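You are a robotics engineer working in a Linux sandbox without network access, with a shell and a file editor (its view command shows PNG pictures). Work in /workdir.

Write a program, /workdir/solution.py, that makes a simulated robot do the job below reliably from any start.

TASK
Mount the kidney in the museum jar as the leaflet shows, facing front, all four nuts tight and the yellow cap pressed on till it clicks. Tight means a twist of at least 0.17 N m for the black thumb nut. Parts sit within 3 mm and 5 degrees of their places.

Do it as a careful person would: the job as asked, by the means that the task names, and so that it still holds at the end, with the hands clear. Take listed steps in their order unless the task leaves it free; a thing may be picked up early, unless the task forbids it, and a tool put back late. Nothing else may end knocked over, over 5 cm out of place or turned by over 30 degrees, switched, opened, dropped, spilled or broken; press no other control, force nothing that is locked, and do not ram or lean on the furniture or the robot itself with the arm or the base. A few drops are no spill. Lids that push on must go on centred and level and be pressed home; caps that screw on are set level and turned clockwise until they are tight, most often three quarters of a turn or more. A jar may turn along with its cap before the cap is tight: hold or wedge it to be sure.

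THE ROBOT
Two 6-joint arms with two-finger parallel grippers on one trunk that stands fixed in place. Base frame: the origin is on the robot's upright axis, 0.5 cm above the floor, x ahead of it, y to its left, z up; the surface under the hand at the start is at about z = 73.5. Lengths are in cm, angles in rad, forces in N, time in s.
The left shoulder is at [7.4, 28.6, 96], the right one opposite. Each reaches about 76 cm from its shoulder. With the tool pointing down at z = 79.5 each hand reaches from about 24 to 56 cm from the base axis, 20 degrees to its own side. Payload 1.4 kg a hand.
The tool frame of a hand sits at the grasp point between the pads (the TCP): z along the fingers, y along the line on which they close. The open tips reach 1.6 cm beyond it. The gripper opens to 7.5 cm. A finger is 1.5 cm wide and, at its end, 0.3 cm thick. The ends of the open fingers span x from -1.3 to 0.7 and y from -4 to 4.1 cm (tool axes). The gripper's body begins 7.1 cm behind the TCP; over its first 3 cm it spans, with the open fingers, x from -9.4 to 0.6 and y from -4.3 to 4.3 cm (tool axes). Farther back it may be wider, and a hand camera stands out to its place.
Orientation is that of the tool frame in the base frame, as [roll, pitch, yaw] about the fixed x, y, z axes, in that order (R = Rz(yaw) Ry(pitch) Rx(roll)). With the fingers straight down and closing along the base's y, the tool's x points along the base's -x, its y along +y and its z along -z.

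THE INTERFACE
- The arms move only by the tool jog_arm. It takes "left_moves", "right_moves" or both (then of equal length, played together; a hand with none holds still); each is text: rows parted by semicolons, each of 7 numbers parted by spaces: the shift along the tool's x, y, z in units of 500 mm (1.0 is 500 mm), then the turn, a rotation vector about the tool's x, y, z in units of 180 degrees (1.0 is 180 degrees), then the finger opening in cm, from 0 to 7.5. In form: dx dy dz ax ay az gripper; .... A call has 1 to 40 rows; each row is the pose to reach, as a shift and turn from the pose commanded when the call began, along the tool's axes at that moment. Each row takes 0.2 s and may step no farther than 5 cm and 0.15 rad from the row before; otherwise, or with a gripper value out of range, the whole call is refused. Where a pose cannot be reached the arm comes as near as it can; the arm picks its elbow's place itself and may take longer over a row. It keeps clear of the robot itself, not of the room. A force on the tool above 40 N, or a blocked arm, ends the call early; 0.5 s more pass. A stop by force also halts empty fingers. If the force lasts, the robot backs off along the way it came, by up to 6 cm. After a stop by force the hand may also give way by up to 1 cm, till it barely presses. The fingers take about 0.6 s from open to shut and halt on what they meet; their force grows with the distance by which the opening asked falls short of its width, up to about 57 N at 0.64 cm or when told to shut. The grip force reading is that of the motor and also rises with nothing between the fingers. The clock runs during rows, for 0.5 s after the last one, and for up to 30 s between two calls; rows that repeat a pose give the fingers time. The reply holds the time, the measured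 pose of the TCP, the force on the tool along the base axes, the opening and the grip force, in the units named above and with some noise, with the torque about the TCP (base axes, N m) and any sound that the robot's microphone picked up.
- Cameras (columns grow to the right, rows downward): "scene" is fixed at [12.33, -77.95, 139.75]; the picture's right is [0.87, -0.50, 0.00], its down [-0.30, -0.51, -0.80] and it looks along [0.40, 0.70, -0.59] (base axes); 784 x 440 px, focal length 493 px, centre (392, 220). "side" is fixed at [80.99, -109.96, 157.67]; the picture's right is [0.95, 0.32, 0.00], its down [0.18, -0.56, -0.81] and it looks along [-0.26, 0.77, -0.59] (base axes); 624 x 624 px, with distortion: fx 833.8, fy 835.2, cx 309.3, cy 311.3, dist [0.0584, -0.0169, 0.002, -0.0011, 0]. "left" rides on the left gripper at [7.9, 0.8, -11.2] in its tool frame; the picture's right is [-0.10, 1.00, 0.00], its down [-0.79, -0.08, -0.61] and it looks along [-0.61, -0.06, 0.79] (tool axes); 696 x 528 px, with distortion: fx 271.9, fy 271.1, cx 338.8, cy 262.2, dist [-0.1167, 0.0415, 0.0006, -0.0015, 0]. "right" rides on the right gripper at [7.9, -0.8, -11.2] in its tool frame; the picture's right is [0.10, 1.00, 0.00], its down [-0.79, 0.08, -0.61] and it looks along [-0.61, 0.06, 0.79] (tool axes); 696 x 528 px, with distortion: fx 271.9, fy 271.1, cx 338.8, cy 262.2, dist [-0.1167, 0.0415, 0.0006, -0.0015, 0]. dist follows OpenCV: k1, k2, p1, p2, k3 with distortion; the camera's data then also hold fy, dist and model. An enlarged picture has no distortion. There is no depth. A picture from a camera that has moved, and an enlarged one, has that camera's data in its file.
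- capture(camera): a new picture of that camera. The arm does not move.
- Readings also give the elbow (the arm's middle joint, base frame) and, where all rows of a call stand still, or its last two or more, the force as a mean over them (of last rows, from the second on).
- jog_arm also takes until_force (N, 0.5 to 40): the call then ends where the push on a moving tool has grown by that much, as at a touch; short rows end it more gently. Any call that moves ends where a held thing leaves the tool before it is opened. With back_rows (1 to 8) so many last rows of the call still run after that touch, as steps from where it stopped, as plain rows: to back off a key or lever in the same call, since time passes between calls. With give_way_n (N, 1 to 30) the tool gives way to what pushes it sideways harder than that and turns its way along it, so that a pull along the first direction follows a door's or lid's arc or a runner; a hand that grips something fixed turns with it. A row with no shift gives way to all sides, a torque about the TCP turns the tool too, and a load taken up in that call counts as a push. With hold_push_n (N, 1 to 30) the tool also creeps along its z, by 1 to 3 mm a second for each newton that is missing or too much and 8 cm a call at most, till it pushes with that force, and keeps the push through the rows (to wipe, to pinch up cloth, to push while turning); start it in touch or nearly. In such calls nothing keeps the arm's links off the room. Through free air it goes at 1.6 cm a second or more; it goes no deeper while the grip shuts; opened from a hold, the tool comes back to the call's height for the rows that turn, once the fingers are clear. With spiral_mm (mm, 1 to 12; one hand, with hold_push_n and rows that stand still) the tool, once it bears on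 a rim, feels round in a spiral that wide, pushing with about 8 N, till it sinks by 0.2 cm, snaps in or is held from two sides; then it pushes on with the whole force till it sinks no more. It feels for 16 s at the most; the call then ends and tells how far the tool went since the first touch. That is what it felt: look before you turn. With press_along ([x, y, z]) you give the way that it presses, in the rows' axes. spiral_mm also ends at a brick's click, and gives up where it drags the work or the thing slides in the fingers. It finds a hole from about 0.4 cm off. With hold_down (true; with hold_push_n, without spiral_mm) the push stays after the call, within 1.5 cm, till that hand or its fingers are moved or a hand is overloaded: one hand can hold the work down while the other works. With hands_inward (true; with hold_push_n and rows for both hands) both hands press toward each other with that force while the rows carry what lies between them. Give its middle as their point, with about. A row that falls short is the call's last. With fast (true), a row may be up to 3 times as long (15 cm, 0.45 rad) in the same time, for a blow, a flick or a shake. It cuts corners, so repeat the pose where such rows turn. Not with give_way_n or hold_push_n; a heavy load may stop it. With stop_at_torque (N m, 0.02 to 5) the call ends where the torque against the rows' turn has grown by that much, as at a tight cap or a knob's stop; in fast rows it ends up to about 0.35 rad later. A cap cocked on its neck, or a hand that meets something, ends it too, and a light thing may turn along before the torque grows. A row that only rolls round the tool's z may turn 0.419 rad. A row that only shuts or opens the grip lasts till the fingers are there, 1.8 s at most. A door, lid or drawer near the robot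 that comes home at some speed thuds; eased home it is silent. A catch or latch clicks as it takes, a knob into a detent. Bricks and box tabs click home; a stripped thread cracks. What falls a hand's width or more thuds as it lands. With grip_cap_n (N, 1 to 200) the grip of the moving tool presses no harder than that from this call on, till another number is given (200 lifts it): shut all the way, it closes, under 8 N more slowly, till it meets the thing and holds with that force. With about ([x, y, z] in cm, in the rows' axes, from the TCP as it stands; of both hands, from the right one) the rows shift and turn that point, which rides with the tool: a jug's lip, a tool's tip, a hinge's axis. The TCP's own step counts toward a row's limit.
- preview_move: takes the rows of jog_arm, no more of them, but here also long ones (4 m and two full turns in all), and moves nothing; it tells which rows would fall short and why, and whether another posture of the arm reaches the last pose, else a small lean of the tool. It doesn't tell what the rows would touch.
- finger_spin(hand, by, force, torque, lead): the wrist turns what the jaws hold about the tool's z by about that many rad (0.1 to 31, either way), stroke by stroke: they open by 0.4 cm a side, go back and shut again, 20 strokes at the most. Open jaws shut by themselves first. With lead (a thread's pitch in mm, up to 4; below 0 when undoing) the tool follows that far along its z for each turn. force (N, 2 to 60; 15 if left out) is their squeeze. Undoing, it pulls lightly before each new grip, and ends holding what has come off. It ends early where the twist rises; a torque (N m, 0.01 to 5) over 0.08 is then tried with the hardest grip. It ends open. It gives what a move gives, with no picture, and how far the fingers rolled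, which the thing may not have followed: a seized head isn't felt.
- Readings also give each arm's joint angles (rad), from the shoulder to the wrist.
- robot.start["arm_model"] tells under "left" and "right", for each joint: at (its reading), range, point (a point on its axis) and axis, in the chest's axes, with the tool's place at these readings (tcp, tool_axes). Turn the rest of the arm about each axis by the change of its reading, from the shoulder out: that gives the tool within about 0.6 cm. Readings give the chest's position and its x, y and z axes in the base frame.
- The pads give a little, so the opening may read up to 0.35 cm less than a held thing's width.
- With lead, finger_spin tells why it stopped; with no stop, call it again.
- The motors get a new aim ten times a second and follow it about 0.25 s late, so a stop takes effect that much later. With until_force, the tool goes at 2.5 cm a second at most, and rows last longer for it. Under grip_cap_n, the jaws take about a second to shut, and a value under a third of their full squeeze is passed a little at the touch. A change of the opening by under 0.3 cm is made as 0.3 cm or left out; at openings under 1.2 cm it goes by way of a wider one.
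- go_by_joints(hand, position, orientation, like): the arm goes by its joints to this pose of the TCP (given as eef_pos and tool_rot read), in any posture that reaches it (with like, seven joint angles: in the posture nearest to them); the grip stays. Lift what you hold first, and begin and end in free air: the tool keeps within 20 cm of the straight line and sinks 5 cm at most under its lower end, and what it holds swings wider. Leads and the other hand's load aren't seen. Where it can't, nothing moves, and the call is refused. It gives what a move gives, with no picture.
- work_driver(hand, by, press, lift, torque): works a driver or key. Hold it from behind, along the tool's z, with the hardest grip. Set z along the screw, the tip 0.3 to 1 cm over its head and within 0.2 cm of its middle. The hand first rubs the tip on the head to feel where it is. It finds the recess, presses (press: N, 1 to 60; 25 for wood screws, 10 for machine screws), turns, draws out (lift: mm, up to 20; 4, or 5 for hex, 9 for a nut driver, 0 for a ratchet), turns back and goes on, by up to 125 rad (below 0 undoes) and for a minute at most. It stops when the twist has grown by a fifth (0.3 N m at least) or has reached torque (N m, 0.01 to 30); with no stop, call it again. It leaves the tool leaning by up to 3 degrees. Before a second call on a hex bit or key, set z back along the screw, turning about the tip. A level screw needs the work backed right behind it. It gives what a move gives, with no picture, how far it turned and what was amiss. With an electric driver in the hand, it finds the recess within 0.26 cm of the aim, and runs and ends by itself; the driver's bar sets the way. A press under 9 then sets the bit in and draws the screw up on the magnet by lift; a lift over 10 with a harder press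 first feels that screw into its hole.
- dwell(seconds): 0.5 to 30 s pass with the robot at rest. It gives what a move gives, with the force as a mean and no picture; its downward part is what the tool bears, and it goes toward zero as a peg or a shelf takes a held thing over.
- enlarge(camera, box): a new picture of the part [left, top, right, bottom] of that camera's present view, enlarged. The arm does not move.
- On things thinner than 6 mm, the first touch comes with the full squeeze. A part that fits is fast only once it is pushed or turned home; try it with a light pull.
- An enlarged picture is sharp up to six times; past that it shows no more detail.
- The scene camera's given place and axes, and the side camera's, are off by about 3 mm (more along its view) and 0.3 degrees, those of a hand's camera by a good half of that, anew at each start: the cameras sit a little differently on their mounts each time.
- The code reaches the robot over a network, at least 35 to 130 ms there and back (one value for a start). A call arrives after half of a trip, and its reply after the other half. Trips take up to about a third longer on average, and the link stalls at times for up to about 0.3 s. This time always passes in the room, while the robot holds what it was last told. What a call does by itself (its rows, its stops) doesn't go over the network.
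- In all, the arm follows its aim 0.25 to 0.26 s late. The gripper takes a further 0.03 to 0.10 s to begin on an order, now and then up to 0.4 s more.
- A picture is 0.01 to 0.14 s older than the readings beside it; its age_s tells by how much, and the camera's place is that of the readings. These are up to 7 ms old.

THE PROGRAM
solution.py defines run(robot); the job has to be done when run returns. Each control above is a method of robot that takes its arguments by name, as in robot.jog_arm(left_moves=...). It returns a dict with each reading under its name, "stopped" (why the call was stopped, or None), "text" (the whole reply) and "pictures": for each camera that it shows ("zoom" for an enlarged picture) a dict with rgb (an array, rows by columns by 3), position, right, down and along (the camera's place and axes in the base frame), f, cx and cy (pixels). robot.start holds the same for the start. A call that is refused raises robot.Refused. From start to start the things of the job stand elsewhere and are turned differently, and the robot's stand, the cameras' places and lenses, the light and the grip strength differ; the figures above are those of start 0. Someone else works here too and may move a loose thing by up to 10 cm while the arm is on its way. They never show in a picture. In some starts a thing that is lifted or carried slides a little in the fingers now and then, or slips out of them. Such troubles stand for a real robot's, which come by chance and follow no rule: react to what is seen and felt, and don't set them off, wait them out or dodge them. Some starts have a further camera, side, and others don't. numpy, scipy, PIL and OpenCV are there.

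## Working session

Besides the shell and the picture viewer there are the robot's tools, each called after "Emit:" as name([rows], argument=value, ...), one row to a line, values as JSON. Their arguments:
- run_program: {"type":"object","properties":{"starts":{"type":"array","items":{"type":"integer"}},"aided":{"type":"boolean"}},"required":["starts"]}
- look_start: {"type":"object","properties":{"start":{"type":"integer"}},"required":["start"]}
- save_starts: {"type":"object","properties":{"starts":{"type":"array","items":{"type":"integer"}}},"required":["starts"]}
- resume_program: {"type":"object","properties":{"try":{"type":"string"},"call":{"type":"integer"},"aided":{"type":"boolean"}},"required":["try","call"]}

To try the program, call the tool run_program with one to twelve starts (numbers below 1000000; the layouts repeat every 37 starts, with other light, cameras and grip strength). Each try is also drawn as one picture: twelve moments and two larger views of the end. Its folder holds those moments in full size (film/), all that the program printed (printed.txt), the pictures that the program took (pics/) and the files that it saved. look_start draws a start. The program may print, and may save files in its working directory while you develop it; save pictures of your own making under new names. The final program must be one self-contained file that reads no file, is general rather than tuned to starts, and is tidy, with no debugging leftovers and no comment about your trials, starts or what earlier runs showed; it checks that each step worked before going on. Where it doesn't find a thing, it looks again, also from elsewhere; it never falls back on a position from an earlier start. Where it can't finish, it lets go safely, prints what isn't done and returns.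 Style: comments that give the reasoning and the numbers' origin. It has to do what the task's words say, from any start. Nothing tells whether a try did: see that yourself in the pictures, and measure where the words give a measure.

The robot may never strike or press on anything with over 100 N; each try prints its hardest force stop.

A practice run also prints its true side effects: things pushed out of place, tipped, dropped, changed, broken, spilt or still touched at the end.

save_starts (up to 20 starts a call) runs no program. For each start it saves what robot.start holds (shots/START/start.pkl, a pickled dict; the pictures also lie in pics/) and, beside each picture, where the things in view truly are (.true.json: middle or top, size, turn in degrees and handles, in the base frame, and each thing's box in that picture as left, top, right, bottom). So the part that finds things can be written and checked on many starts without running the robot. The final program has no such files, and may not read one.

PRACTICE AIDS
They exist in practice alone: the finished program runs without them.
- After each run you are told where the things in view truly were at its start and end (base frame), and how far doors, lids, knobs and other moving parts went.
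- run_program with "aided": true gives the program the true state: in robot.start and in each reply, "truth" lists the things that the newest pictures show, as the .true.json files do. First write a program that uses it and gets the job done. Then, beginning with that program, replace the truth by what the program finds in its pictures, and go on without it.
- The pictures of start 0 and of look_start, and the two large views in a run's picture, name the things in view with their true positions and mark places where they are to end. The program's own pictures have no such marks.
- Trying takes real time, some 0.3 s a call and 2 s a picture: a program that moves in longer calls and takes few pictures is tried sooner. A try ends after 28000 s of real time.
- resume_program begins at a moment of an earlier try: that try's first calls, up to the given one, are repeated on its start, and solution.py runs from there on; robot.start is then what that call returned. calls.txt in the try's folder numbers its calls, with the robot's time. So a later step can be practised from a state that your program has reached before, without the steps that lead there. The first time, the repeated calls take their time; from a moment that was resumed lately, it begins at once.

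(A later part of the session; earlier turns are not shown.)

```bash
cd /workdir; ls; ls p src runs v | head -150; cat p/1_base.py
```

```text
p
pics
runs
shots
solution.py
src
start0
v
p:
1_base.py
2_shapes.py
3_vision.py

runs:
003_start0
004_start0
005_start0
006_start0
007_start15
007_start16
007_start18
007_start19
007_start24
007_start25
007_start27
007_start8
008_start0
008_start2
009_start2

src:
arm1.py
d.py
dev.py
e1.py
e2.py
e3.py
e4.py
e5.py
feas.py
geo1.py
geo2.py
kin0.py
lay.py
vis0.py

v:
Ts.pkl
Ts2.pkl
a.jpg
a.png
b.jpg
b.png
c.png
d.png
geo.pkl
geoA.pkl
lay.pkl
m.jpg
"""Mount the kidney in the museum jar, in the order of the leaflet.

HEADER
"""
import cv2
import numpy as np
from scipy.linalg import block_diag
from scipy.spatial import ConvexHull
from scipy.spatial.transform import Rotation

DEG = np.pi / 180


class Trouble(Exception):
    """A step did not work out."""


# ---------------------------------------------------------------------------
# Poses are 4 x 4 matrices. These helpers broadcast over arrays of them.
# ---------------------------------------------------------------------------

def shift(x=0.0, y=0.0, z=0.0):
    p = np.stack(np.broadcast_arrays(x, y, z), -1)
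    T = np.tile(np.eye(4), p.shape[:-1] + (1, 1))
    T[..., :3, 3] = p
    return T


def turn(axis, angle):
    i, j = {"x": (1, 2), "y": (2, 0), "z": (0, 1)}[axis]
    T = np.tile(np.eye(4), np.shape(angle) + (1, 1))
    T[..., i, i] = T[..., j, j] = np.cos(angle)
    T[..., j, i] = np.sin(angle)
    T[..., i, j] = -np.sin(angle)
    return T


inv = np.linalg.inv


def apply(T, points):
    """Points (n x 3) carried by a pose, or by each of several poses."""
    return np.asarray(points, float) @ np.swapaxes(T[..., :3, :3], -1, -2) + T[..., None, :3, 3]


def nudge(T, step):
    """T after a shift and a rotation vector, both in its own axes."""
    D = shift(*step[:3])
    D[:3, :3] = Rotation.from_rotvec(step[3:]).as_matrix()
    return T @ D


def gap(A, B):
    """The step that nudges A into B."""
    D = inv(A) @ B
    return np.r_[D[:3, 3], Rotation.from_matrix(D[:3, :3]).as_rotvec()]


def norm(v):
    return np.linalg.norm(v, axis=-1)


def unit(v):
    return np.asarray(v, float) / np.maximum(norm(v), 1e-12)[..., None]


def yaw_of(T):
    return np.arctan2(T[..., 1, 0], T[..., 0, 0])


def wrap(angle):
    return (angle + np.pi) % (2 * np.pi) - np.pi


def grid(*values):
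    """All combinations of the given values, one to a row."""
    return np.stack(np.meshgrid(*values, indexing="ij"), -1).reshape(-1, len(values)).astype(float)


# ---------------------------------------------------------------------------
# Kinematics. Lengths and limits are those of robot.start["arm_model"], with
# each joint counted from the posture in which the upper arm stands upright and
# the forearm and the hand point straight ahead.
# ---------------------------------------------------------------------------

SHOULDERS = {"left": shift(6, 30, 96), "right": shift(6, -30, 96)}
JOINTS = [("z", (0, 0, 0)), ("y", (2, 0, 0)), ("y", (0, 0, 26.4)),
          ("y", (24.5, 0, 6)), ("z", (7.4, 0, 0)), ("x", (0, 0, 0))]
WRIST_TO_TOOL = shift(16.63, 0, -4.4) @ turn("y", np.pi / 2)
LOWEST = np.array([-2.5, -1.535, -1.535, -1.535, -1.535, -2.059])
HIGHEST = np.array([2.5, 2.059, 1.483, 1.535, 1.535, 2.059])
PAD = (0.1, 0.0, 1.1)      # the middle of a fingertip's gripping face, in tool axes
PAD_HEIGHT = 0.78          # how far the tip's lowest corner lies under it, at 25 to 55 degrees of lean


def links(q):
    """The frames of the six joints and of the tool, seen from the shoulder."""
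    T, frames = np.eye(4), []
    for i, (axis, offset) in enumerate(JOINTS):
        T = T @ shift(*offset) @ turn(axis, q[..., i])
        frames.append(T)
    return frames + [T @ WRIST_TO_TOOL]


def forward(q):
    return links(q)[-1]


def inverse(T):
    """Joint angles (elbow up) for tool poses seen from the shoulder, and the reach left over."""
    W = T @ inv(WRIST_TO_TOOL)
    swing = np.arctan2(W[..., 1, 3], W[..., 0, 3])
    W = turn("z", -swing) @ W
    pitch = np.arctan2(-W[..., 2, 0], W[..., 0, 0])
    out = W[..., 0, 3] - 2 - 7.4 * np.cos(pitch)
    up = W[..., 2, 3] + 7.4 * np.sin(pitch)
    upper, fore, span = 26.4, np.hypot(24.5, 6), np.hypot(out, up)
    bend = np.arccos(np.clip((span ** 2 - upper ** 2 - fore ** 2) / (2 * upper * fore), -1, 1))
    shoulder = np.arctan2(out, up) - np.arctan2(fore * np.sin(bend), upper + fore * np.cos(bend))
    elbow = bend - np.arctan2(24.5, 6)
    q = np.stack([swing, shoulder, elbow, pitch - shoulder - elbow,
                  np.arcsin(np.clip(W[..., 1, 0], -1, 1)), np.arctan2(-W[..., 1, 2], W[..., 1, 1])], -1)
    return q, upper + fore - span


def jacobian(q, point=(0, 0, 0)):
    """How a point of the tool shifts and turns (shoulder axes) with each joint."""
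    *frames, tool = links(q)
    axes = np.array([F[:3, "xyz".index(axis)] for F, (axis, _) in zip(frames, JOINTS)])
    levers = apply(tool, [point]) - [F[:3, 3] for F in frames]
    return np.vstack([np.cross(axes, levers).T, axes.T])


def weight_torques(q):
    """What the arm's own weight puts on each joint (N m), from rough masses of its links."""
    frames = links(q)
    p = [F[..., :3, 3] / 100 for F in frames]
    masses = [(1, 1.2, (p[1] + p[2]) / 2), (2, 0.9, (p[2] + p[3]) / 2),
              (3, 0.8, 0.3 * p[3] + 0.7 * p[4]), (5, 0.8, p[5] + 0.08 * frames[5][..., :3, 0])]
    return np.stack([sum((np.cross(at - p[j], [0, 0, -9.8 * kg]) * frames[j][..., :3, "xyz".index(axis)]).sum(-1)
                         for link, kg, at in masses if link >= j)
                     for j, (axis, _) in enumerate(JOINTS)], -1)


def leaning(heading, lean):
    """A tool with its pads at the origin, closing level, leant from straight down toward a heading."""
    return turn("z", heading) @ turn("y", np.pi - lean) @ inv(shift(*PAD))
```

```bash
cd /workdir; cat p/2_shapes.py
```

```text
# ---------------------------------------------------------------------------
# Shapes. Sizes in cm, measured on close-up pictures from several sides. Each
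# thing has its origin under its middle, x along its long side and z up; the
# jar's label and the kidney face -y.
# ---------------------------------------------------------------------------

# How an outline shows: the change of colour from outside to inside (zeros: any
# change), and the grey levels a pixel at which it counts as clear.
LOOKS = {"dark": ([-1 / 3] * 3, 3.0), "bright": ([1 / 3] * 3, 3.0), "red": ([1, -0.5, -0.5], 5.0),
         "blue": ([-0.8, -0.2, 1], 3.0), "yellow": ([0.5, 0.5, -1], 5.0), "wood": ([1, 0, -0.7], 3.0),
         "plain": ([0, 0, 0], 2.5), "steel": ([0, 0, 0], 5.0), "glass": ([0, 0, 0], 1.3)}

STUDS = np.array([[-6.8, 3.9], [6.8, -3.9], [6.8, 3.9], [-6.8, -3.9]])   # crosswise, as nuts are tightened
STUD_TOP = 16.73
JAR_FLOOR = 2.2
FLANGE_TOP = 14.0
FRONT_GROOVE, REAR_GROOVE = 0.355, 1.955      # y of their middles; they are 0.62 wide
SHEET_HEIGHT = 11.2
GASKET_THICKNESS, LID_THICKNESS = 0.4, 0.8
LID_TOP = FLANGE_TOP + GASKET_THICKNESS + LID_THICKNESS
NECK_TOP = 2.8
REST_HEIGHT = 1.4


def both(half):
    return -half, half


def lathe(profile, x=0.0, y=0.0, n=32):
    """Points on upright circles, given as (radius, z)."""
    a = np.arange(n) * 2 * np.pi / n
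    return np.vstack([np.c_[x + r * np.cos(a), y + r * np.sin(a), np.full(n, z)] for r, z in profile])


def rectangle(half_x, half_y, z):
    return grid(both(half_x), both(half_y), [z])[[0, 1, 3, 2]]


class Shape:
    """Edges to look for, solids that hide what lies behind them, and boxes to keep clear of."""

    def __init__(self):
        self.edges = np.zeros((0, 18))
        self.solids = []
        self.boxes = []
        self.points = np.zeros((0, 3))

    def _add(self, edges, look, weight, crease):
        """Edges are (end, end, normal, normal). Facets of a round side make no crease."""
        tint, level = LOOKS[look]
        rows = [np.r_[a, b, m, n, tint, level, weight, crease * (np.dot(m, n) < 0.6)] for a, b, m, n in edges]
        self.edges = np.vstack([self.edges, rows])

    def convex(self, points, look=None, weight=1.0, crease=0.0, solid=True, above=-np.inf):
        """A convex part. Edges no higher than `above` are left out: shadows blur them."""
        hull = ConvexHull(points)
        planes = hull.equations
        if solid:
            self.solids.append(np.unique(planes.round(5), axis=0))
        if look:
            edges = [(*points[np.delete(hull.simplices[i], k)], planes[i, :3], planes[j, :3])
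                     for i, neighbours in enumerate(hull.neighbors) for k, j in enumerate(neighbours)
                     if j > i and planes[i, :3] @ planes[j, :3] < 0.99999]
            self._add([e for e in edges if max(e[0][2], e[1][2]) > above + 1e-3], look, weight, crease)

    def opening(self, rim, look, weight=1.0, crease=1.0):
        """The rim of a hole in a top face."""
        edges = []
        for a, b in zip(rim, np.roll(rim, -1, 0)):
            wall = unit(np.cross(b - a, [0, 0, 1]))
            edges.append((a, b, [0, 0, 1], wall * np.sign(wall @ (rim.mean(0) - a))))
        self._add(edges, look, weight, crease)

    def box(self, x, y, z):
        """Room that the thing takes up. Returns the corners; points every 1.5 cm mark the box's edges."""
        self.boxes.append(np.sort([x, y, z]))
        points = grid(*[np.linspace(a, b, int(abs(b - a) / 1.5) + 2) for a, b in (x, y, z)])
        on_faces = sum(np.isin(points[:, i], ends) for i, ends in enumerate((x, y, z)))
        self.points = np.vstack([self.points, points[on_faces >= 2]])
        return grid(x, y, z)


def jar_shape():
    s = Shape()
    s.box(both(9), both(6.5), (0, 1.52))
    s.box(both(5.8), both(3.4), (1.52, FLANGE_TOP))
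    s.convex(np.vstack([grid(both(9), both(6.38), (0.12, 1.4)), grid(both(8.88), both(6.5), (0.12, 1.4)),
                        grid(both(8.88), both(6.38), (0, 1.52))]), "dark", above=0.12)
    s.convex(s.box(both(8.2), both(5.3), (13.2, FLANGE_TOP)), "glass", 0.7, 0.5, solid=False)
    for x in (-5.2, -4.6), (4.6, 5.2):
        for a, b in (-0.46, 0.04), (0.67, 1.64), (2.27, 2.8):
            s.convex(np.vstack([grid(x, (a, b), (JAR_FLOOR, 13.1)), grid(x, (a + 0.2, b - 0.2), [13.71])]),
                     "plain", 0.6, 0.5)
    for x, y in STUDS:
        s.box((x - 0.25, x + 0.25), (y - 0.25, y + 0.25), (FLANGE_TOP, STUD_TOP))
        s.convex(lathe([(0.25, FLANGE_TOP), (0.25, STUD_TOP - 0.17), (0.14, STUD_TOP)], x, y, 16), "steel", 1.5)
    return s


def holder_shape():
    s = Shape()
    s.convex(s.box(both(7), both(6), (0, 0.78)), "wood", crease=0.5, above=0)
    for x in (-6.38, -3.62), (3.62, 6.38):
        for y in (-4.0, -2.73), (-2.06, -0.83), (2.0, 3.28), (3.94, 5.18):
            s.convex(s.box(x, y, (0.78, 3.38)), "steel", 0.5, 1.0, above=0.78)
    return s


def plate_shape():
    s = Shape()
    s.convex(s.box(both(5.1), both(0.22), (0, SHEET_HEIGHT)), "blue", crease=0.3)
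    return s


def mount_shape():
    s = Shape()
    s.convex(s.box(both(5.1), both(0.23), (0, SHEET_HEIGHT)), "glass", crease=0.6, solid=False)
    s.box((-3, 1.05), (-2.05, -0.23), (1.6, 9.6))
    s.box((-2, 0.6), (-1.2, -0.23), (1.0, 10.2))
    s.box((1, 3.5), (-1.2, -0.23), (1.0, 7.4))
    # The kidney is a low dome on this outline (x, z). It is known less well than the glass.
    outline = np.array([(-3, 5.6), (-2.92, 7.4), (-2.5, 9), (-1.5, 10), (-0.45, 10.22), (0.5, 10), (1.05, 9.2),
                        (1, 2), (0.55, 1.25), (-0.4, 0.98), (-1.5, 1.2), (-2.45, 2.2), (-2.92, 3.8)])
    middle = np.array([-1, 5.6])
    s.convex(np.vstack([np.insert(middle + (outline - middle) * scale, 1, y, axis=1) for y, scale in
                        ((-0.23, 1), (-0.9, (0.97, 0.98)), (-1.6, (0.7, 0.9)), (-2.05, (0.25, 0.7)))]), "red", 0.3)
    return s


def gasket_shape():
    s = Shape()
    z = (0, GASKET_THICKNESS)
    s.convex(s.box(both(8.2), both(5.3), z), "red", crease=0.3, solid=False)
    s.opening(rectangle(5.19, 2.8, GASKET_THICKNESS), "red", crease=0.3)
    for side in -1, 1:
        s.convex(grid(both(8.2), (2.8 * side, 5.3 * side), z))
        s.convex(grid((5.19 * side, 8.2 * side), both(5.3), z))
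    for x, y in STUDS:
        s.opening(lathe([(0.3, GASKET_THICKNESS)], x, y), "red", 2.0)
    return s


def rest_shape():
    s = Shape()
    s.box(both(3.6), both(1.2), (0, 0.8))
    for x in (-5, -3.6), (3.6, 5):
        s.convex(s.box(x, both(6.2), (0, REST_HEIGHT)))
    return s


def lid_shape():
    s = Shape()
    s.convex(s.box(both(8.2), both(5.3), (0, LID_THICKNESS)), "glass", crease=0.7, solid=False)
    s.box(both(1), both(1), (LID_THICKNESS, NECK_TOP))
    s.convex(lathe([(1.0, LID_THICKNESS), (1.0, NECK_TOP)]), "steel", 2.0, 1.0)
    s.opening(lathe([(0.58, NECK_TOP)]), "steel", 2.0)
    for x, y in STUDS:
        s.opening(lathe([(0.32, LID_THICKNESS)], x, y), "glass")
    return s


def nut_shape():
    s = Shape()
    s.box(both(1.1), both(1.1), (0, 1.4))
    s.convex(lathe([(1.23, 0.45), (1.23, 1.25), (1.2, 1.4)]), "dark", above=0.45)
    s.opening(lathe([(0.26, 1.4)]), "bright", 2.0)
    return s


def cap_shape():
    s = Shape()
    s.box(both(1.2), both(1.2), (0, 1.6))
    s.convex(lathe([(1.35, 0), (1.35, 1.5), (1.25, 1.6)]), "yellow")
    return s


# A finger from its tip to its root: tool z, the x of its two edges, and its thickness.
FINGER = np.array([(1.7, -0.35, 0.6, 0.22), (0, -1.6, 0.8, 0.5), (-1, -2.3, 0.9, 0.7), (-3, -3.8, 1.05, 1.35),
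                   (-4.4, -5.2, 1.15, 1.85), (-5.7, -9.3, 1.3, 2.4), (-9, -9.4, 1.3, 2.4)])


def hand_shape(opening):
    """What of a hand hides things, with 1 mm to spare."""
    s = Shape()
    for side in -1, 1:
        for part in FINGER[:3], FINGER[2:5], FINGER[4:]:
            s.convex(np.vstack([grid((a - 0.1, b + 0.1), side * (opening / 2 + np.array([-0.1, t + 0.1])), [z + 0.1])
                                for z, a, b, t in part]))
    s.convex(grid((-9.4, 0.8), both(4.6), (-6.3, -10.1)))
    s.convex(grid((-8, -1.2), both(3.3), (-10, -24)))
    return s


def hand_balls(opening):
    """A hand as balls (x, y, z, radius): points on the fingers, then body, motor and camera."""
    balls = []
    for z in 1.7, 1.1, 0.4, -0.3, -1, -1.8, -2.6, -3.5, -4.4, -5.1, -5.7, -7.3, -9:
        a, b, thickness = (np.interp(-z, -FINGER[:, 0], FINGER[:, i]) for i in (1, 2, 3))
        y = opening / 2 + np.array([0, thickness])
        balls.append(grid(np.linspace(a, b, min(int(b - a) + 2, 6)), np.r_[y, -y], [z], [0]))
    return np.vstack(balls + [grid((-7.8, -4.4, -1), (-2.7, 0, 2.7), [-8.6], [1.8]),
                              grid([-4.4], [0], (-11.5, -15), [3.4]),
                              [(1.5, 0, -12, 1), (4.5, 0, -12, 1), (8.3, 0, -12, 2)]])
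```

```bash
cd /workdir; cat p/3_vision.py; cat src/d.py
```

```text
# ---------------------------------------------------------------------------
# The belief: where the things are and how the arms' readings err, as one
# Gaussian that each picture sharpens (an iterated Kalman filter). The things
# thus double as calibration targets for the arms.
# ---------------------------------------------------------------------------

def on_table(distance, angle):
    """The spread of a pose that can only slide and turn on a level top."""
    return [distance, distance, 0, 0, 0, angle]


class Frame:
    """An uncertain pose that rides on a parent frame."""

    def __init__(self, belief, T, parent, spread):
        self.belief, self.value, self.parent = belief, T, parent
        self.slots = len(belief.covariance) + np.arange(len(spread))
        self.shape = None
        self.known = True
        belief.covariance = block_diag(belief.covariance, np.diag(np.square(spread)))
        belief.frames.append(self)

    def local(self):
        return self.value

    def move(self, step):
        self.value = nudge(self.value, step)

    def twists(self):
        """The nudge that each of its numbers gives it."""
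        return np.eye(6)

    def chain(self):
        return [self] + (self.parent.chain() if self.parent else [])

    @property
    def pose(self):
        return self.parent.pose @ self.local() if self.parent else self.local()

    def loosen(self, spread):
        self.belief.covariance[self.slots, self.slots] += np.square(spread)


class Thing(Frame):
    def __init__(self, belief, name, shape):
        super().__init__(belief, np.eye(4), None, np.zeros(6))
        self.name, self.shape, self.known = name, shape, False

    def put(self, parent, T, spread):
        """Forget what was known: the thing is now about at T on that parent."""
        self.parent, self.value, self.known = parent, T, True
        self.belief.covariance[self.slots] = self.belief.covariance[:, self.slots] = 0
        self.loosen(spread)


class Tool(Frame):
    """The true tool, given the joint readings: each joint has an offset, some play, and sags under weight."""

    # Spreads, from fits of the hand cameras' true poses to their readings (rad, rad, rad per N m).
    OFFSET = np.array([0.005, 0.015, 0.015, 0.04, 0.03, 0.06])
    PLAY = np.array([0.8, 0.6, 0.8, 1.5, 2.0, 2.5]) * 1e-3
    SAG = np.array([0, 0.8, 0.8, 7, 7, 0]) * 1e-3

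    def __init__(self, belief, shoulder):
        super().__init__(belief, np.r_[np.zeros(12), self.SAG], shoulder, np.r_[self.OFFSET, self.PLAY, 0.7 * self.SAG])
        self.readings = np.zeros(6)

    def error(self, q):
        offset, play, sag = self.value.reshape(3, 6)
        return offset + play + sag * weight_torques(q)

    def local(self):
        return forward(self.readings + self.error(self.readings))

    def move(self, step):
        self.value = self.value + step

    def twists(self):
        R = self.local()[:3, :3].T
        J = block_diag(R, R) @ jacobian(self.readings + self.error(self.readings))
        return np.hstack([J, J, J * weight_torques(self.readings)])

    def read(self, q):
        """Take new readings. What was learnt of the play fades as the arm travels."""
        kept = np.exp(-np.abs(q - self.readings).max() / 0.2)
        self.readings = q
        self.value = self.value * np.repeat([1, kept, 1], 6)
        self.belief.covariance[self.slots[6:12]] *= kept
        self.belief.covariance[:, self.slots[6:12]] *= kept
        self.loosen(np.r_[np.zeros(6), self.PLAY * np.sqrt(1 - kept ** 2), np.zeros(6)])


class View:
    """An enlarged (hence undistorted) picture. It holds good until its camera moves."""

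    def __init__(self, picture, camera):
        self.camera, self.rgb, self.f = camera, picture["rgb"], picture["f"]
        self.centre = np.array([picture["cx"], picture["cy"]]) - 0.5
        self.size = np.array(self.rgb.shape[1::-1])
        self.smooth = cv2.GaussianBlur(self.rgb.astype(np.float32), (0, 0), 0.9)

    def project(self, points):
        seen = apply(inv(self.camera.pose), points)
        return seen[..., :2] / np.maximum(seen[..., 2:], 1e-3) * self.f + self.centre

    def sample(self, pixels):
        u, v = np.moveaxis(pixels.clip(-9, 9999).astype(np.float32), -1, 0)
        return cv2.remap(self.smooth, u, v, cv2.INTER_LINEAR, borderMode=cv2.BORDER_REPLICATE)


class Outline:
    """Points along the edges of a thing that a view should show, and the edges found beside them."""

    SPACING = 5        # pixels between the points
    KEPT = 8           # edges kept for each point

    def __init__(self, view, thing):
        self.view, self.thing = view, thing
        E, W, C = thing.shape.edges, thing.pose, view.camera.pose
        a, b, first, second = E[:, 0:3], E[:, 3:6], E[:, 6:9], E[:, 9:12]
        eye = (inv(W) @ C)[:3, 3]
        facing = [((eye - a) * n).sum(1) > 0 for n in (first, second)]
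        rim = facing[0] != facing[1]
        shown = rim | (facing[0] & facing[1] & (E[:, 17] > 0))
        length = norm(view.project(apply(W, a)) - view.project(apply(W, b))).clip(0, 1500) * shown
        ends = np.cumsum(length)
        along = np.arange(self.SPACING / 2, ends[-1], self.SPACING)
        i = np.searchsorted(ends, along)
        points = b[i] + (a[i] - b[i]) * ((ends[i] - along) / length[i])[:, None]
        outward = unit(np.cross(b[i] - a[i], points - eye))
        outward = outward * np.sign((outward * (first + second)[i]).sum(1))[:, None] @ W[:3, :3].T
        world = apply(W, points)
        pixels = view.project(world)
        pixel_size = norm(world - C[:3, 3])[:, None] / view.f
        good = (pixels > 4).all(1) & (pixels < view.size - 5).all(1)
        good[good] = ~thing.belief.hidden(C[:3, 3], world[good])
        # An outline that runs right beside something nearer would be taken for that one's.
        beside = world + (2.5 * outward + 10 * unit(C[:3, 3] - world)) * pixel_size
        check = good & rim[i]
        good[check] = ~thing.belief.hidden(C[:3, 3], beside[check])
        i = i[good]
        self.points, self.pixels, self.pixel_size = points[good], pixels[good], pixel_size[good, 0]
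        self.normals = unit((outward[good] @ C[:3, :3])[:, :2])
        self.tint, self.level = E[i, 12:15] * rim[i, None], E[i, 15]
        self.weight = E[i, 16] * np.where(rim[i], 1, E[i, 17])
        self.stride = np.clip(length[i] / 20, 0.7, 2.5)

    def search(self, reach):
        """Find the strongest edges within `reach` pixels across the outline, averaging along it."""
        across = np.arange(-reach - 2, reach + 3)
        line = self.pixels[:, None] + self.normals[:, None] * across[:, None]
        tangent = (self.normals[:, ::-1] * [1, -1] * self.stride[:, None])[:, None]
        profile = sum(self.view.sample(line + k * tangent) for k in range(-2, 3)) / 5
        change = (profile[:, :-2] - profile[:, 2:]) / 2
        slope = np.where(self.tint.any(1)[:, None], np.einsum("nsc,nc->ns", change, self.tint), norm(change) / 1.73)
        before, here, after = slope[:, :-2], slope[:, 1:-1], slope[:, 2:]
        peaks = np.where((here > before) & (here >= after) & (here > 0), here, 0)
        places = across[2:-2] + (0.5 * (before - after) / np.minimum(before - 2 * here + after, -1e-6)).clip(-0.5, 0.5)
        best = np.argsort(-peaks, axis=1)[:, :self.KEPT]
        peaks = np.take_along_axis(peaks, best, 1) ** 2
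        self.places = np.take_along_axis(places, best, 1)
        self.clarity = peaks / (peaks + self.level[:, None] ** 2 + 0.02 * peaks[:, :1])

    def slopes(self):
        """How far each point moves across the outline (pixels) with each number of the belief."""
        C = self.view.camera.pose
        world = apply(self.thing.pose, self.points)
        seen = apply(inv(C), world)
        depth = seen[:, 2:]
        pull = np.c_[self.normals, -(self.normals * seen[:, :2] / depth).sum(1)] * self.view.f / depth @ C[:3, :3].T
        return self.thing.belief.slopes(self.thing, self.view.camera, world, pull)

    def matches(self):
        """For each point, how much better an edge lies under it now than a little to its sides (up to 1)."""
        now = ((self.view.project(apply(self.thing.pose, self.points)) - self.pixels) * self.normals).sum(1)
        blur = np.hypot(1.0, 0.02 / self.pixel_size)[:, None]
        chance = np.mean([nearest_edge(self.places, self.clarity, now + k, blur)[1] for k in (-7, -5, 5, 7)])
        return (nearest_edge(self.places, self.clarity, now, blur)[1] - chance) / max(0.8 - chance, 0.3)


def nearest_edge(places, clarity, now, blur):
    """The way to the edge that each point most likely belongs to, and the trust in it."""
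    likely = clarity * np.exp(-0.5 * ((places - now[:, None]) / blur) ** 2)
    return (likely * places).sum(1) / (likely.sum(1) + 1e-12) - now, likely.max(1) / (likely.max(1) + 0.25)


class Belief:
    def __init__(self):
        self.frames = []
        self.covariance = np.zeros((0, 0))
        self.random = np.random.default_rng(0)

    def save(self):
        return self.covariance.copy(), [(f.value, f.parent, f.known) for f in self.frames]

    def restore(self, saved):
        self.covariance = saved[0].copy()
        for frame, state in zip(self.frames, saved[1]):
            frame.value, frame.parent, frame.known = state

    def move(self, step):
        for frame in self.frames:
            frame.move(step[frame.slots])

    def hidden(self, eye, points):
        """Which points have a solid between them and the eye."""
        out = np.zeros(len(points), bool)
        for frame in self.frames:
            if frame.known and frame.shape and len(points):
                planes = (np.vstack(frame.shape.solids) @ inv(frame.pose)).astype(np.float32)
                starts = np.cumsum([0] + [len(s) for s in frame.shape.solids[:-1]])
                rate = planes[:, :3] @ (points - eye).astype(np.float32).T + np.float32(1e-9)
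                # Solids count 0.1 mm smaller, so that they don't hide their own edges.
                cut = -(planes[:, :3] @ eye + planes[:, 3] + 0.01).astype(np.float32)[:, None] / rate
                enters = np.maximum.reduceat(np.where(rate < 0, cut, 0), starts).clip(0, None)
                leaves = np.minimum.reduceat(np.where(rate > 0, cut, 1), starts).clip(None, 1)
                out |= (enters < leaves).any(0)
        return out

    def slopes(self, mover, watcher, points, directions):
        """How far points on one frame move along directions, as seen from another, with each number."""
        J = np.zeros((len(points), len(self.covariance)))
        for frame in set(mover.chain()) ^ set(watcher.chain()):
            W = frame.pose
            local = np.c_[directions @ W[:3, :3], np.cross(points - W[:3, 3], directions) @ W[:3, :3]]
            J[:, frame.slots] = local @ frame.twists() * (1 if frame in mover.chain() else -1)
        return J

    def tie(self, thing, camera, spread):
        """Take in that a thing lies within `spread` cm of the line of sight it is now believed on."""
        place = thing.pose[:3, 3]
        across = np.linalg.svd([place - camera.pose[:3, 3]])[2][1:]
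        J = self.slopes(thing, camera, np.array([place, place]), across)
        PJ = self.covariance @ J.T
        self.covariance = self.covariance - PJ @ np.linalg.solve(J @ PJ + np.eye(2) * spread ** 2, PJ.T)

    def _hunt(self, A, places, clarity, weight, gone, width, reach):
        """Cross-entropy search, along the ways in which the belief is least sure, for the step that
        lays most points on edges. Steps count in standard deviations; A turns them into pixels."""
        pick = self.random.choice(len(weight), 300, p=weight / weight.sum())
        _, sizes, ways = np.linalg.svd(A[pick], full_matrices=False)
        ways = ways[:max(1, min(10, (sizes > 0.4 * np.sqrt(len(pick))).sum()))]
        pixels = np.arange(-reach - 1, reach + 2)
        moves = (A[pick] @ ways.T).astype(np.float32)
        blurs = np.geomspace(max(reach / 9, 1.5), 1.3, 9)
        tables = [np.pad((clarity[pick, :, None] * np.exp(-0.5 * ((places[pick, :, None] - pixels[1:-1]) / blur) ** 2))
                         .max(1), ((0, 0), (1, 1))).astype(np.float32).ravel() for blur in blurs]
        rows = np.arange(len(pick)) * len(pixels)
        found = []
        for start in width * np.array([0.3, 0.7, 1.0, 1.4])[:2 + 2 * (reach > 20)]:
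            middle, root = np.zeros(len(ways)), np.eye(len(ways)) * start
            for table in tables:
                steps = middle + self.random.standard_normal((800, len(ways))) @ root.T
                at = (steps.astype(np.float32) @ moves.T + (reach + 1.5)).clip(0, len(pixels) - 1).astype(np.int32)
                score = table[rows + at].sum(1) - 0.4 * ((steps + ways @ gone) ** 2).sum(1)
                best = steps[np.argsort(-score)[:40]]
                middle = best[:12].mean(0)
                root = np.linalg.cholesky(np.atleast_2d(np.cov(best.T)) + 0.12 * root @ root.T)
            found.append((score.max(), middle @ ways))
        return max(found, key=lambda f: f[0])[1]

    def observe(self, views, things):
        """Lay the things' outlines on the pictures. Returns for each thing in view how well it fits (up to 1)."""
        n = len(self.covariance)
        root = np.linalg.cholesky(self.covariance + 1e-12 * np.eye(n))
        gone, information, outlines = np.zeros(n), np.eye(n), []
        for width in 1.0, 0.3, 0.0, 0.0:
            outlines = [Outline(view, thing) for view in views for thing in things]
            outlines = [o for o in outlines if len(o.points) >= 5]
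            if not outlines:
                break
            A = np.vstack([o.slopes() for o in outlines]) @ root
            doubt = np.percentile(norm(A), 90) * width
            reach = int(np.clip(2.5 * doubt, 10, 80))
            for o in outlines:
                o.search(reach)
            places, clarity, weight, pixel_size = (np.concatenate([getattr(o, name) for o in outlines])
                                                   for name in ("places", "clarity", "weight", "pixel_size"))
            step = self._hunt(A, places, clarity, weight, gone, width, reach) if doubt > 1.5 else np.zeros(n)
            # Errors along an outline hang together: count it as 60 free points at most, each good
            # to 0.6 pixels and to 0.12 mm of the shape.
            worth = np.concatenate([o.weight * min(1, 60 / o.weight.sum()) for o in outlines])
            worth = worth / (0.6 ** 2 + (0.012 / pixel_size) ** 2)
            for blur in np.geomspace(2.2, 0.9, 8):
                way, trust = nearest_edge(places, clarity, A @ step, blur)
                weighted = A.T * (worth * trust)
                information = weighted @ A + np.eye(n)
                step = step + np.linalg.solve(information, weighted @ way - step - gone)
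            self.move(root @ step)
            gone += step
        self.covariance = root @ np.linalg.solve(information, root.T)
        fits = {}
        for thing in things:
            own = [o for o in outlines if o.thing is thing]
            if own:
                fits[thing] = sum(o.matches() @ o.weight for o in own) / sum(o.weight.sum() for o in own)
        return fits


# ---------------------------------------------------------------------------
# First guesses, by colour, on a picture laid flat on the table.
# ---------------------------------------------------------------------------

MAP_X, MAP_Y, MAP_STEP = (15, 98), (-70, 66), 1 / 3      # a little more than the arms reach

# For each kind: colour, the height at which that shows, half sizes of the patch and of its hole.
PATCHES = {"jar": ("dark", 1.2, (9, 6.5), (5.5, 3.2)), "holder": ("wood", 1.0, (7, 6), None),
           "gasket": ("red", 1.8, (8.2, 5.3), (5.2, 2.8)), "lid": ("white", 2.4, (1.1, 1.1), None),
           "nut": ("dark", 1.0, (1.2, 1.2), None), "cap": ("yellow", 1.0, (1.3, 1.3), None)}


def guesses(view, kind, table):
    """Places on the table (x, y, yaw) that have the colour and the size of that kind of thing, best first."""
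    colour, height, size, hole = PATCHES[kind]
    xs, ys = np.arange(*MAP_X, MAP_STEP), np.arange(*MAP_Y, MAP_STEP)
    points = grid(xs, ys, [table.pose[2, 3] + height])
    pixels = view.project(points)
    shown = (pixels > 0).all(1) & (pixels < view.size).all(1)
    shown[shown] = ~table.belief.hidden(view.camera.pose[:3, 3], points[shown])
    shown = shown.reshape(len(xs), len(ys))
    if shown.sum() < 100:
        return []
    flat = view.sample(pixels.reshape(len(xs), len(ys), 2)) + 8
    flat /= np.median(flat[shown], axis=0)           # most of it is grey: this takes out the colour cast
    light = flat.mean(2)
    red, green, blue = np.moveaxis(flat, 2, 0) / light
    small = size[0] < 2
    if small:
        light = light * 80 / cv2.medianBlur((light * 80).clip(1, 255).astype(np.uint8), 25)
    else:
        light = light * 80 / cv2.medianBlur((light * 80).clip(1, 255).astype(np.uint8), 121)

    def ramp(value, zero, one):
        return np.clip((value - zero) / (one - zero), 0, 1)

    evidence = shown * {"dark": ramp(light, 0.9, 0.55) * ramp(abs(red - blue), 0.45, 0.25),
                        "white": ramp(light, 1.05, 1.5) * ramp(abs(red - blue), 0.3, 0.2),
                        "red": ramp(red - green, 0.3, 0.5),
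                        "yellow": ramp(green - blue, 0.2, 0.45) * ramp(red - green, 0.55, 0.4),
                        "wood": ramp(red - blue, 0.1, 0.22) * ramp(red - green, 0.45, 0.3)}[colour]
    radius = int((np.hypot(*size) + 2) / MAP_STEP)
    cells = np.arange(-radius, radius + 1) * MAP_STEP
    yaws = [0.0] if small else np.arange(-180, 0, 7.5) * DEG
    scores = []
    for yaw in yaws:
        x, y = np.abs(apply(turn("z", -yaw), grid(cells, cells, [0])))[:, :2].T.reshape(2, len(cells), -1)
        outside = np.hypot(x, y) - size[0] if small else np.maximum(x - size[0], y - size[1])
        patch = (outside < 0) & ~((x < hole[0]) & (y < hole[1]) if hole else np.False_)
        around = (outside > 0.7) & (outside < 2)
        scores.append(cv2.filter2D(evidence.astype(np.float32), -1, patch / patch.sum() - 1.5 * around / around.sum()))
    score, best = np.max(scores, 0), np.argmax(scores, 0)
    peaks = np.argwhere((score == cv2.dilate(score, np.ones((9, 9)))) & (score > 0.12))
    return [(xs[i], ys[j], yaws[best[i, j]]) for i, j in sorted(peaks, key=lambda p: -score[p[0], p[1]])]


import sys,json,glob,pickle,time
for f in sorted(glob.glob('/workdir/p/[1-8]*.py')): exec(compile(open(f).read(),f,'exec'))
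np.set_printoptions(precision=2,suppress=True,linewidth=220)
LAY=pickle.load(open('/workdir/v/lay.pkl','rb'))
def camT(c):
    U,_,V=np.linalg.svd(np.array([c['right'],c['down'],c['along']]).T); T=shift(*c['position']); T[:3,:3]=U@V; return T
def montage(ims,f='a.jpg',cols=3,w=660,bgr=False,labels=None):
    h=int(w*524/696); o=[]
    for i,im in enumerate(ims):
        s=min(w/im.shape[1],h/im.shape[0]); im=cv2.resize(im if bgr else im[:,:,::-1],None,fx=s,fy=s,interpolation=cv2.INTER_AREA)[:h,:w]
        c=np.zeros((h,w,3),np.uint8); c[:im.shape[0],:im.shape[1]]=im; cv2.putText(c,str(labels[i] if labels else i),(4,16),0,0.55,(0,255,0),1); o.append(c)
    while len(o)%cols: o.append(o[0]*0)
    cv2.imwrite('/workdir/v/'+f,np.vstack([np.hstack(o[i:i+cols]) for i in range(0,len(o),cols)]),[cv2.IMWRITE_JPEG_QUALITY,90])
```

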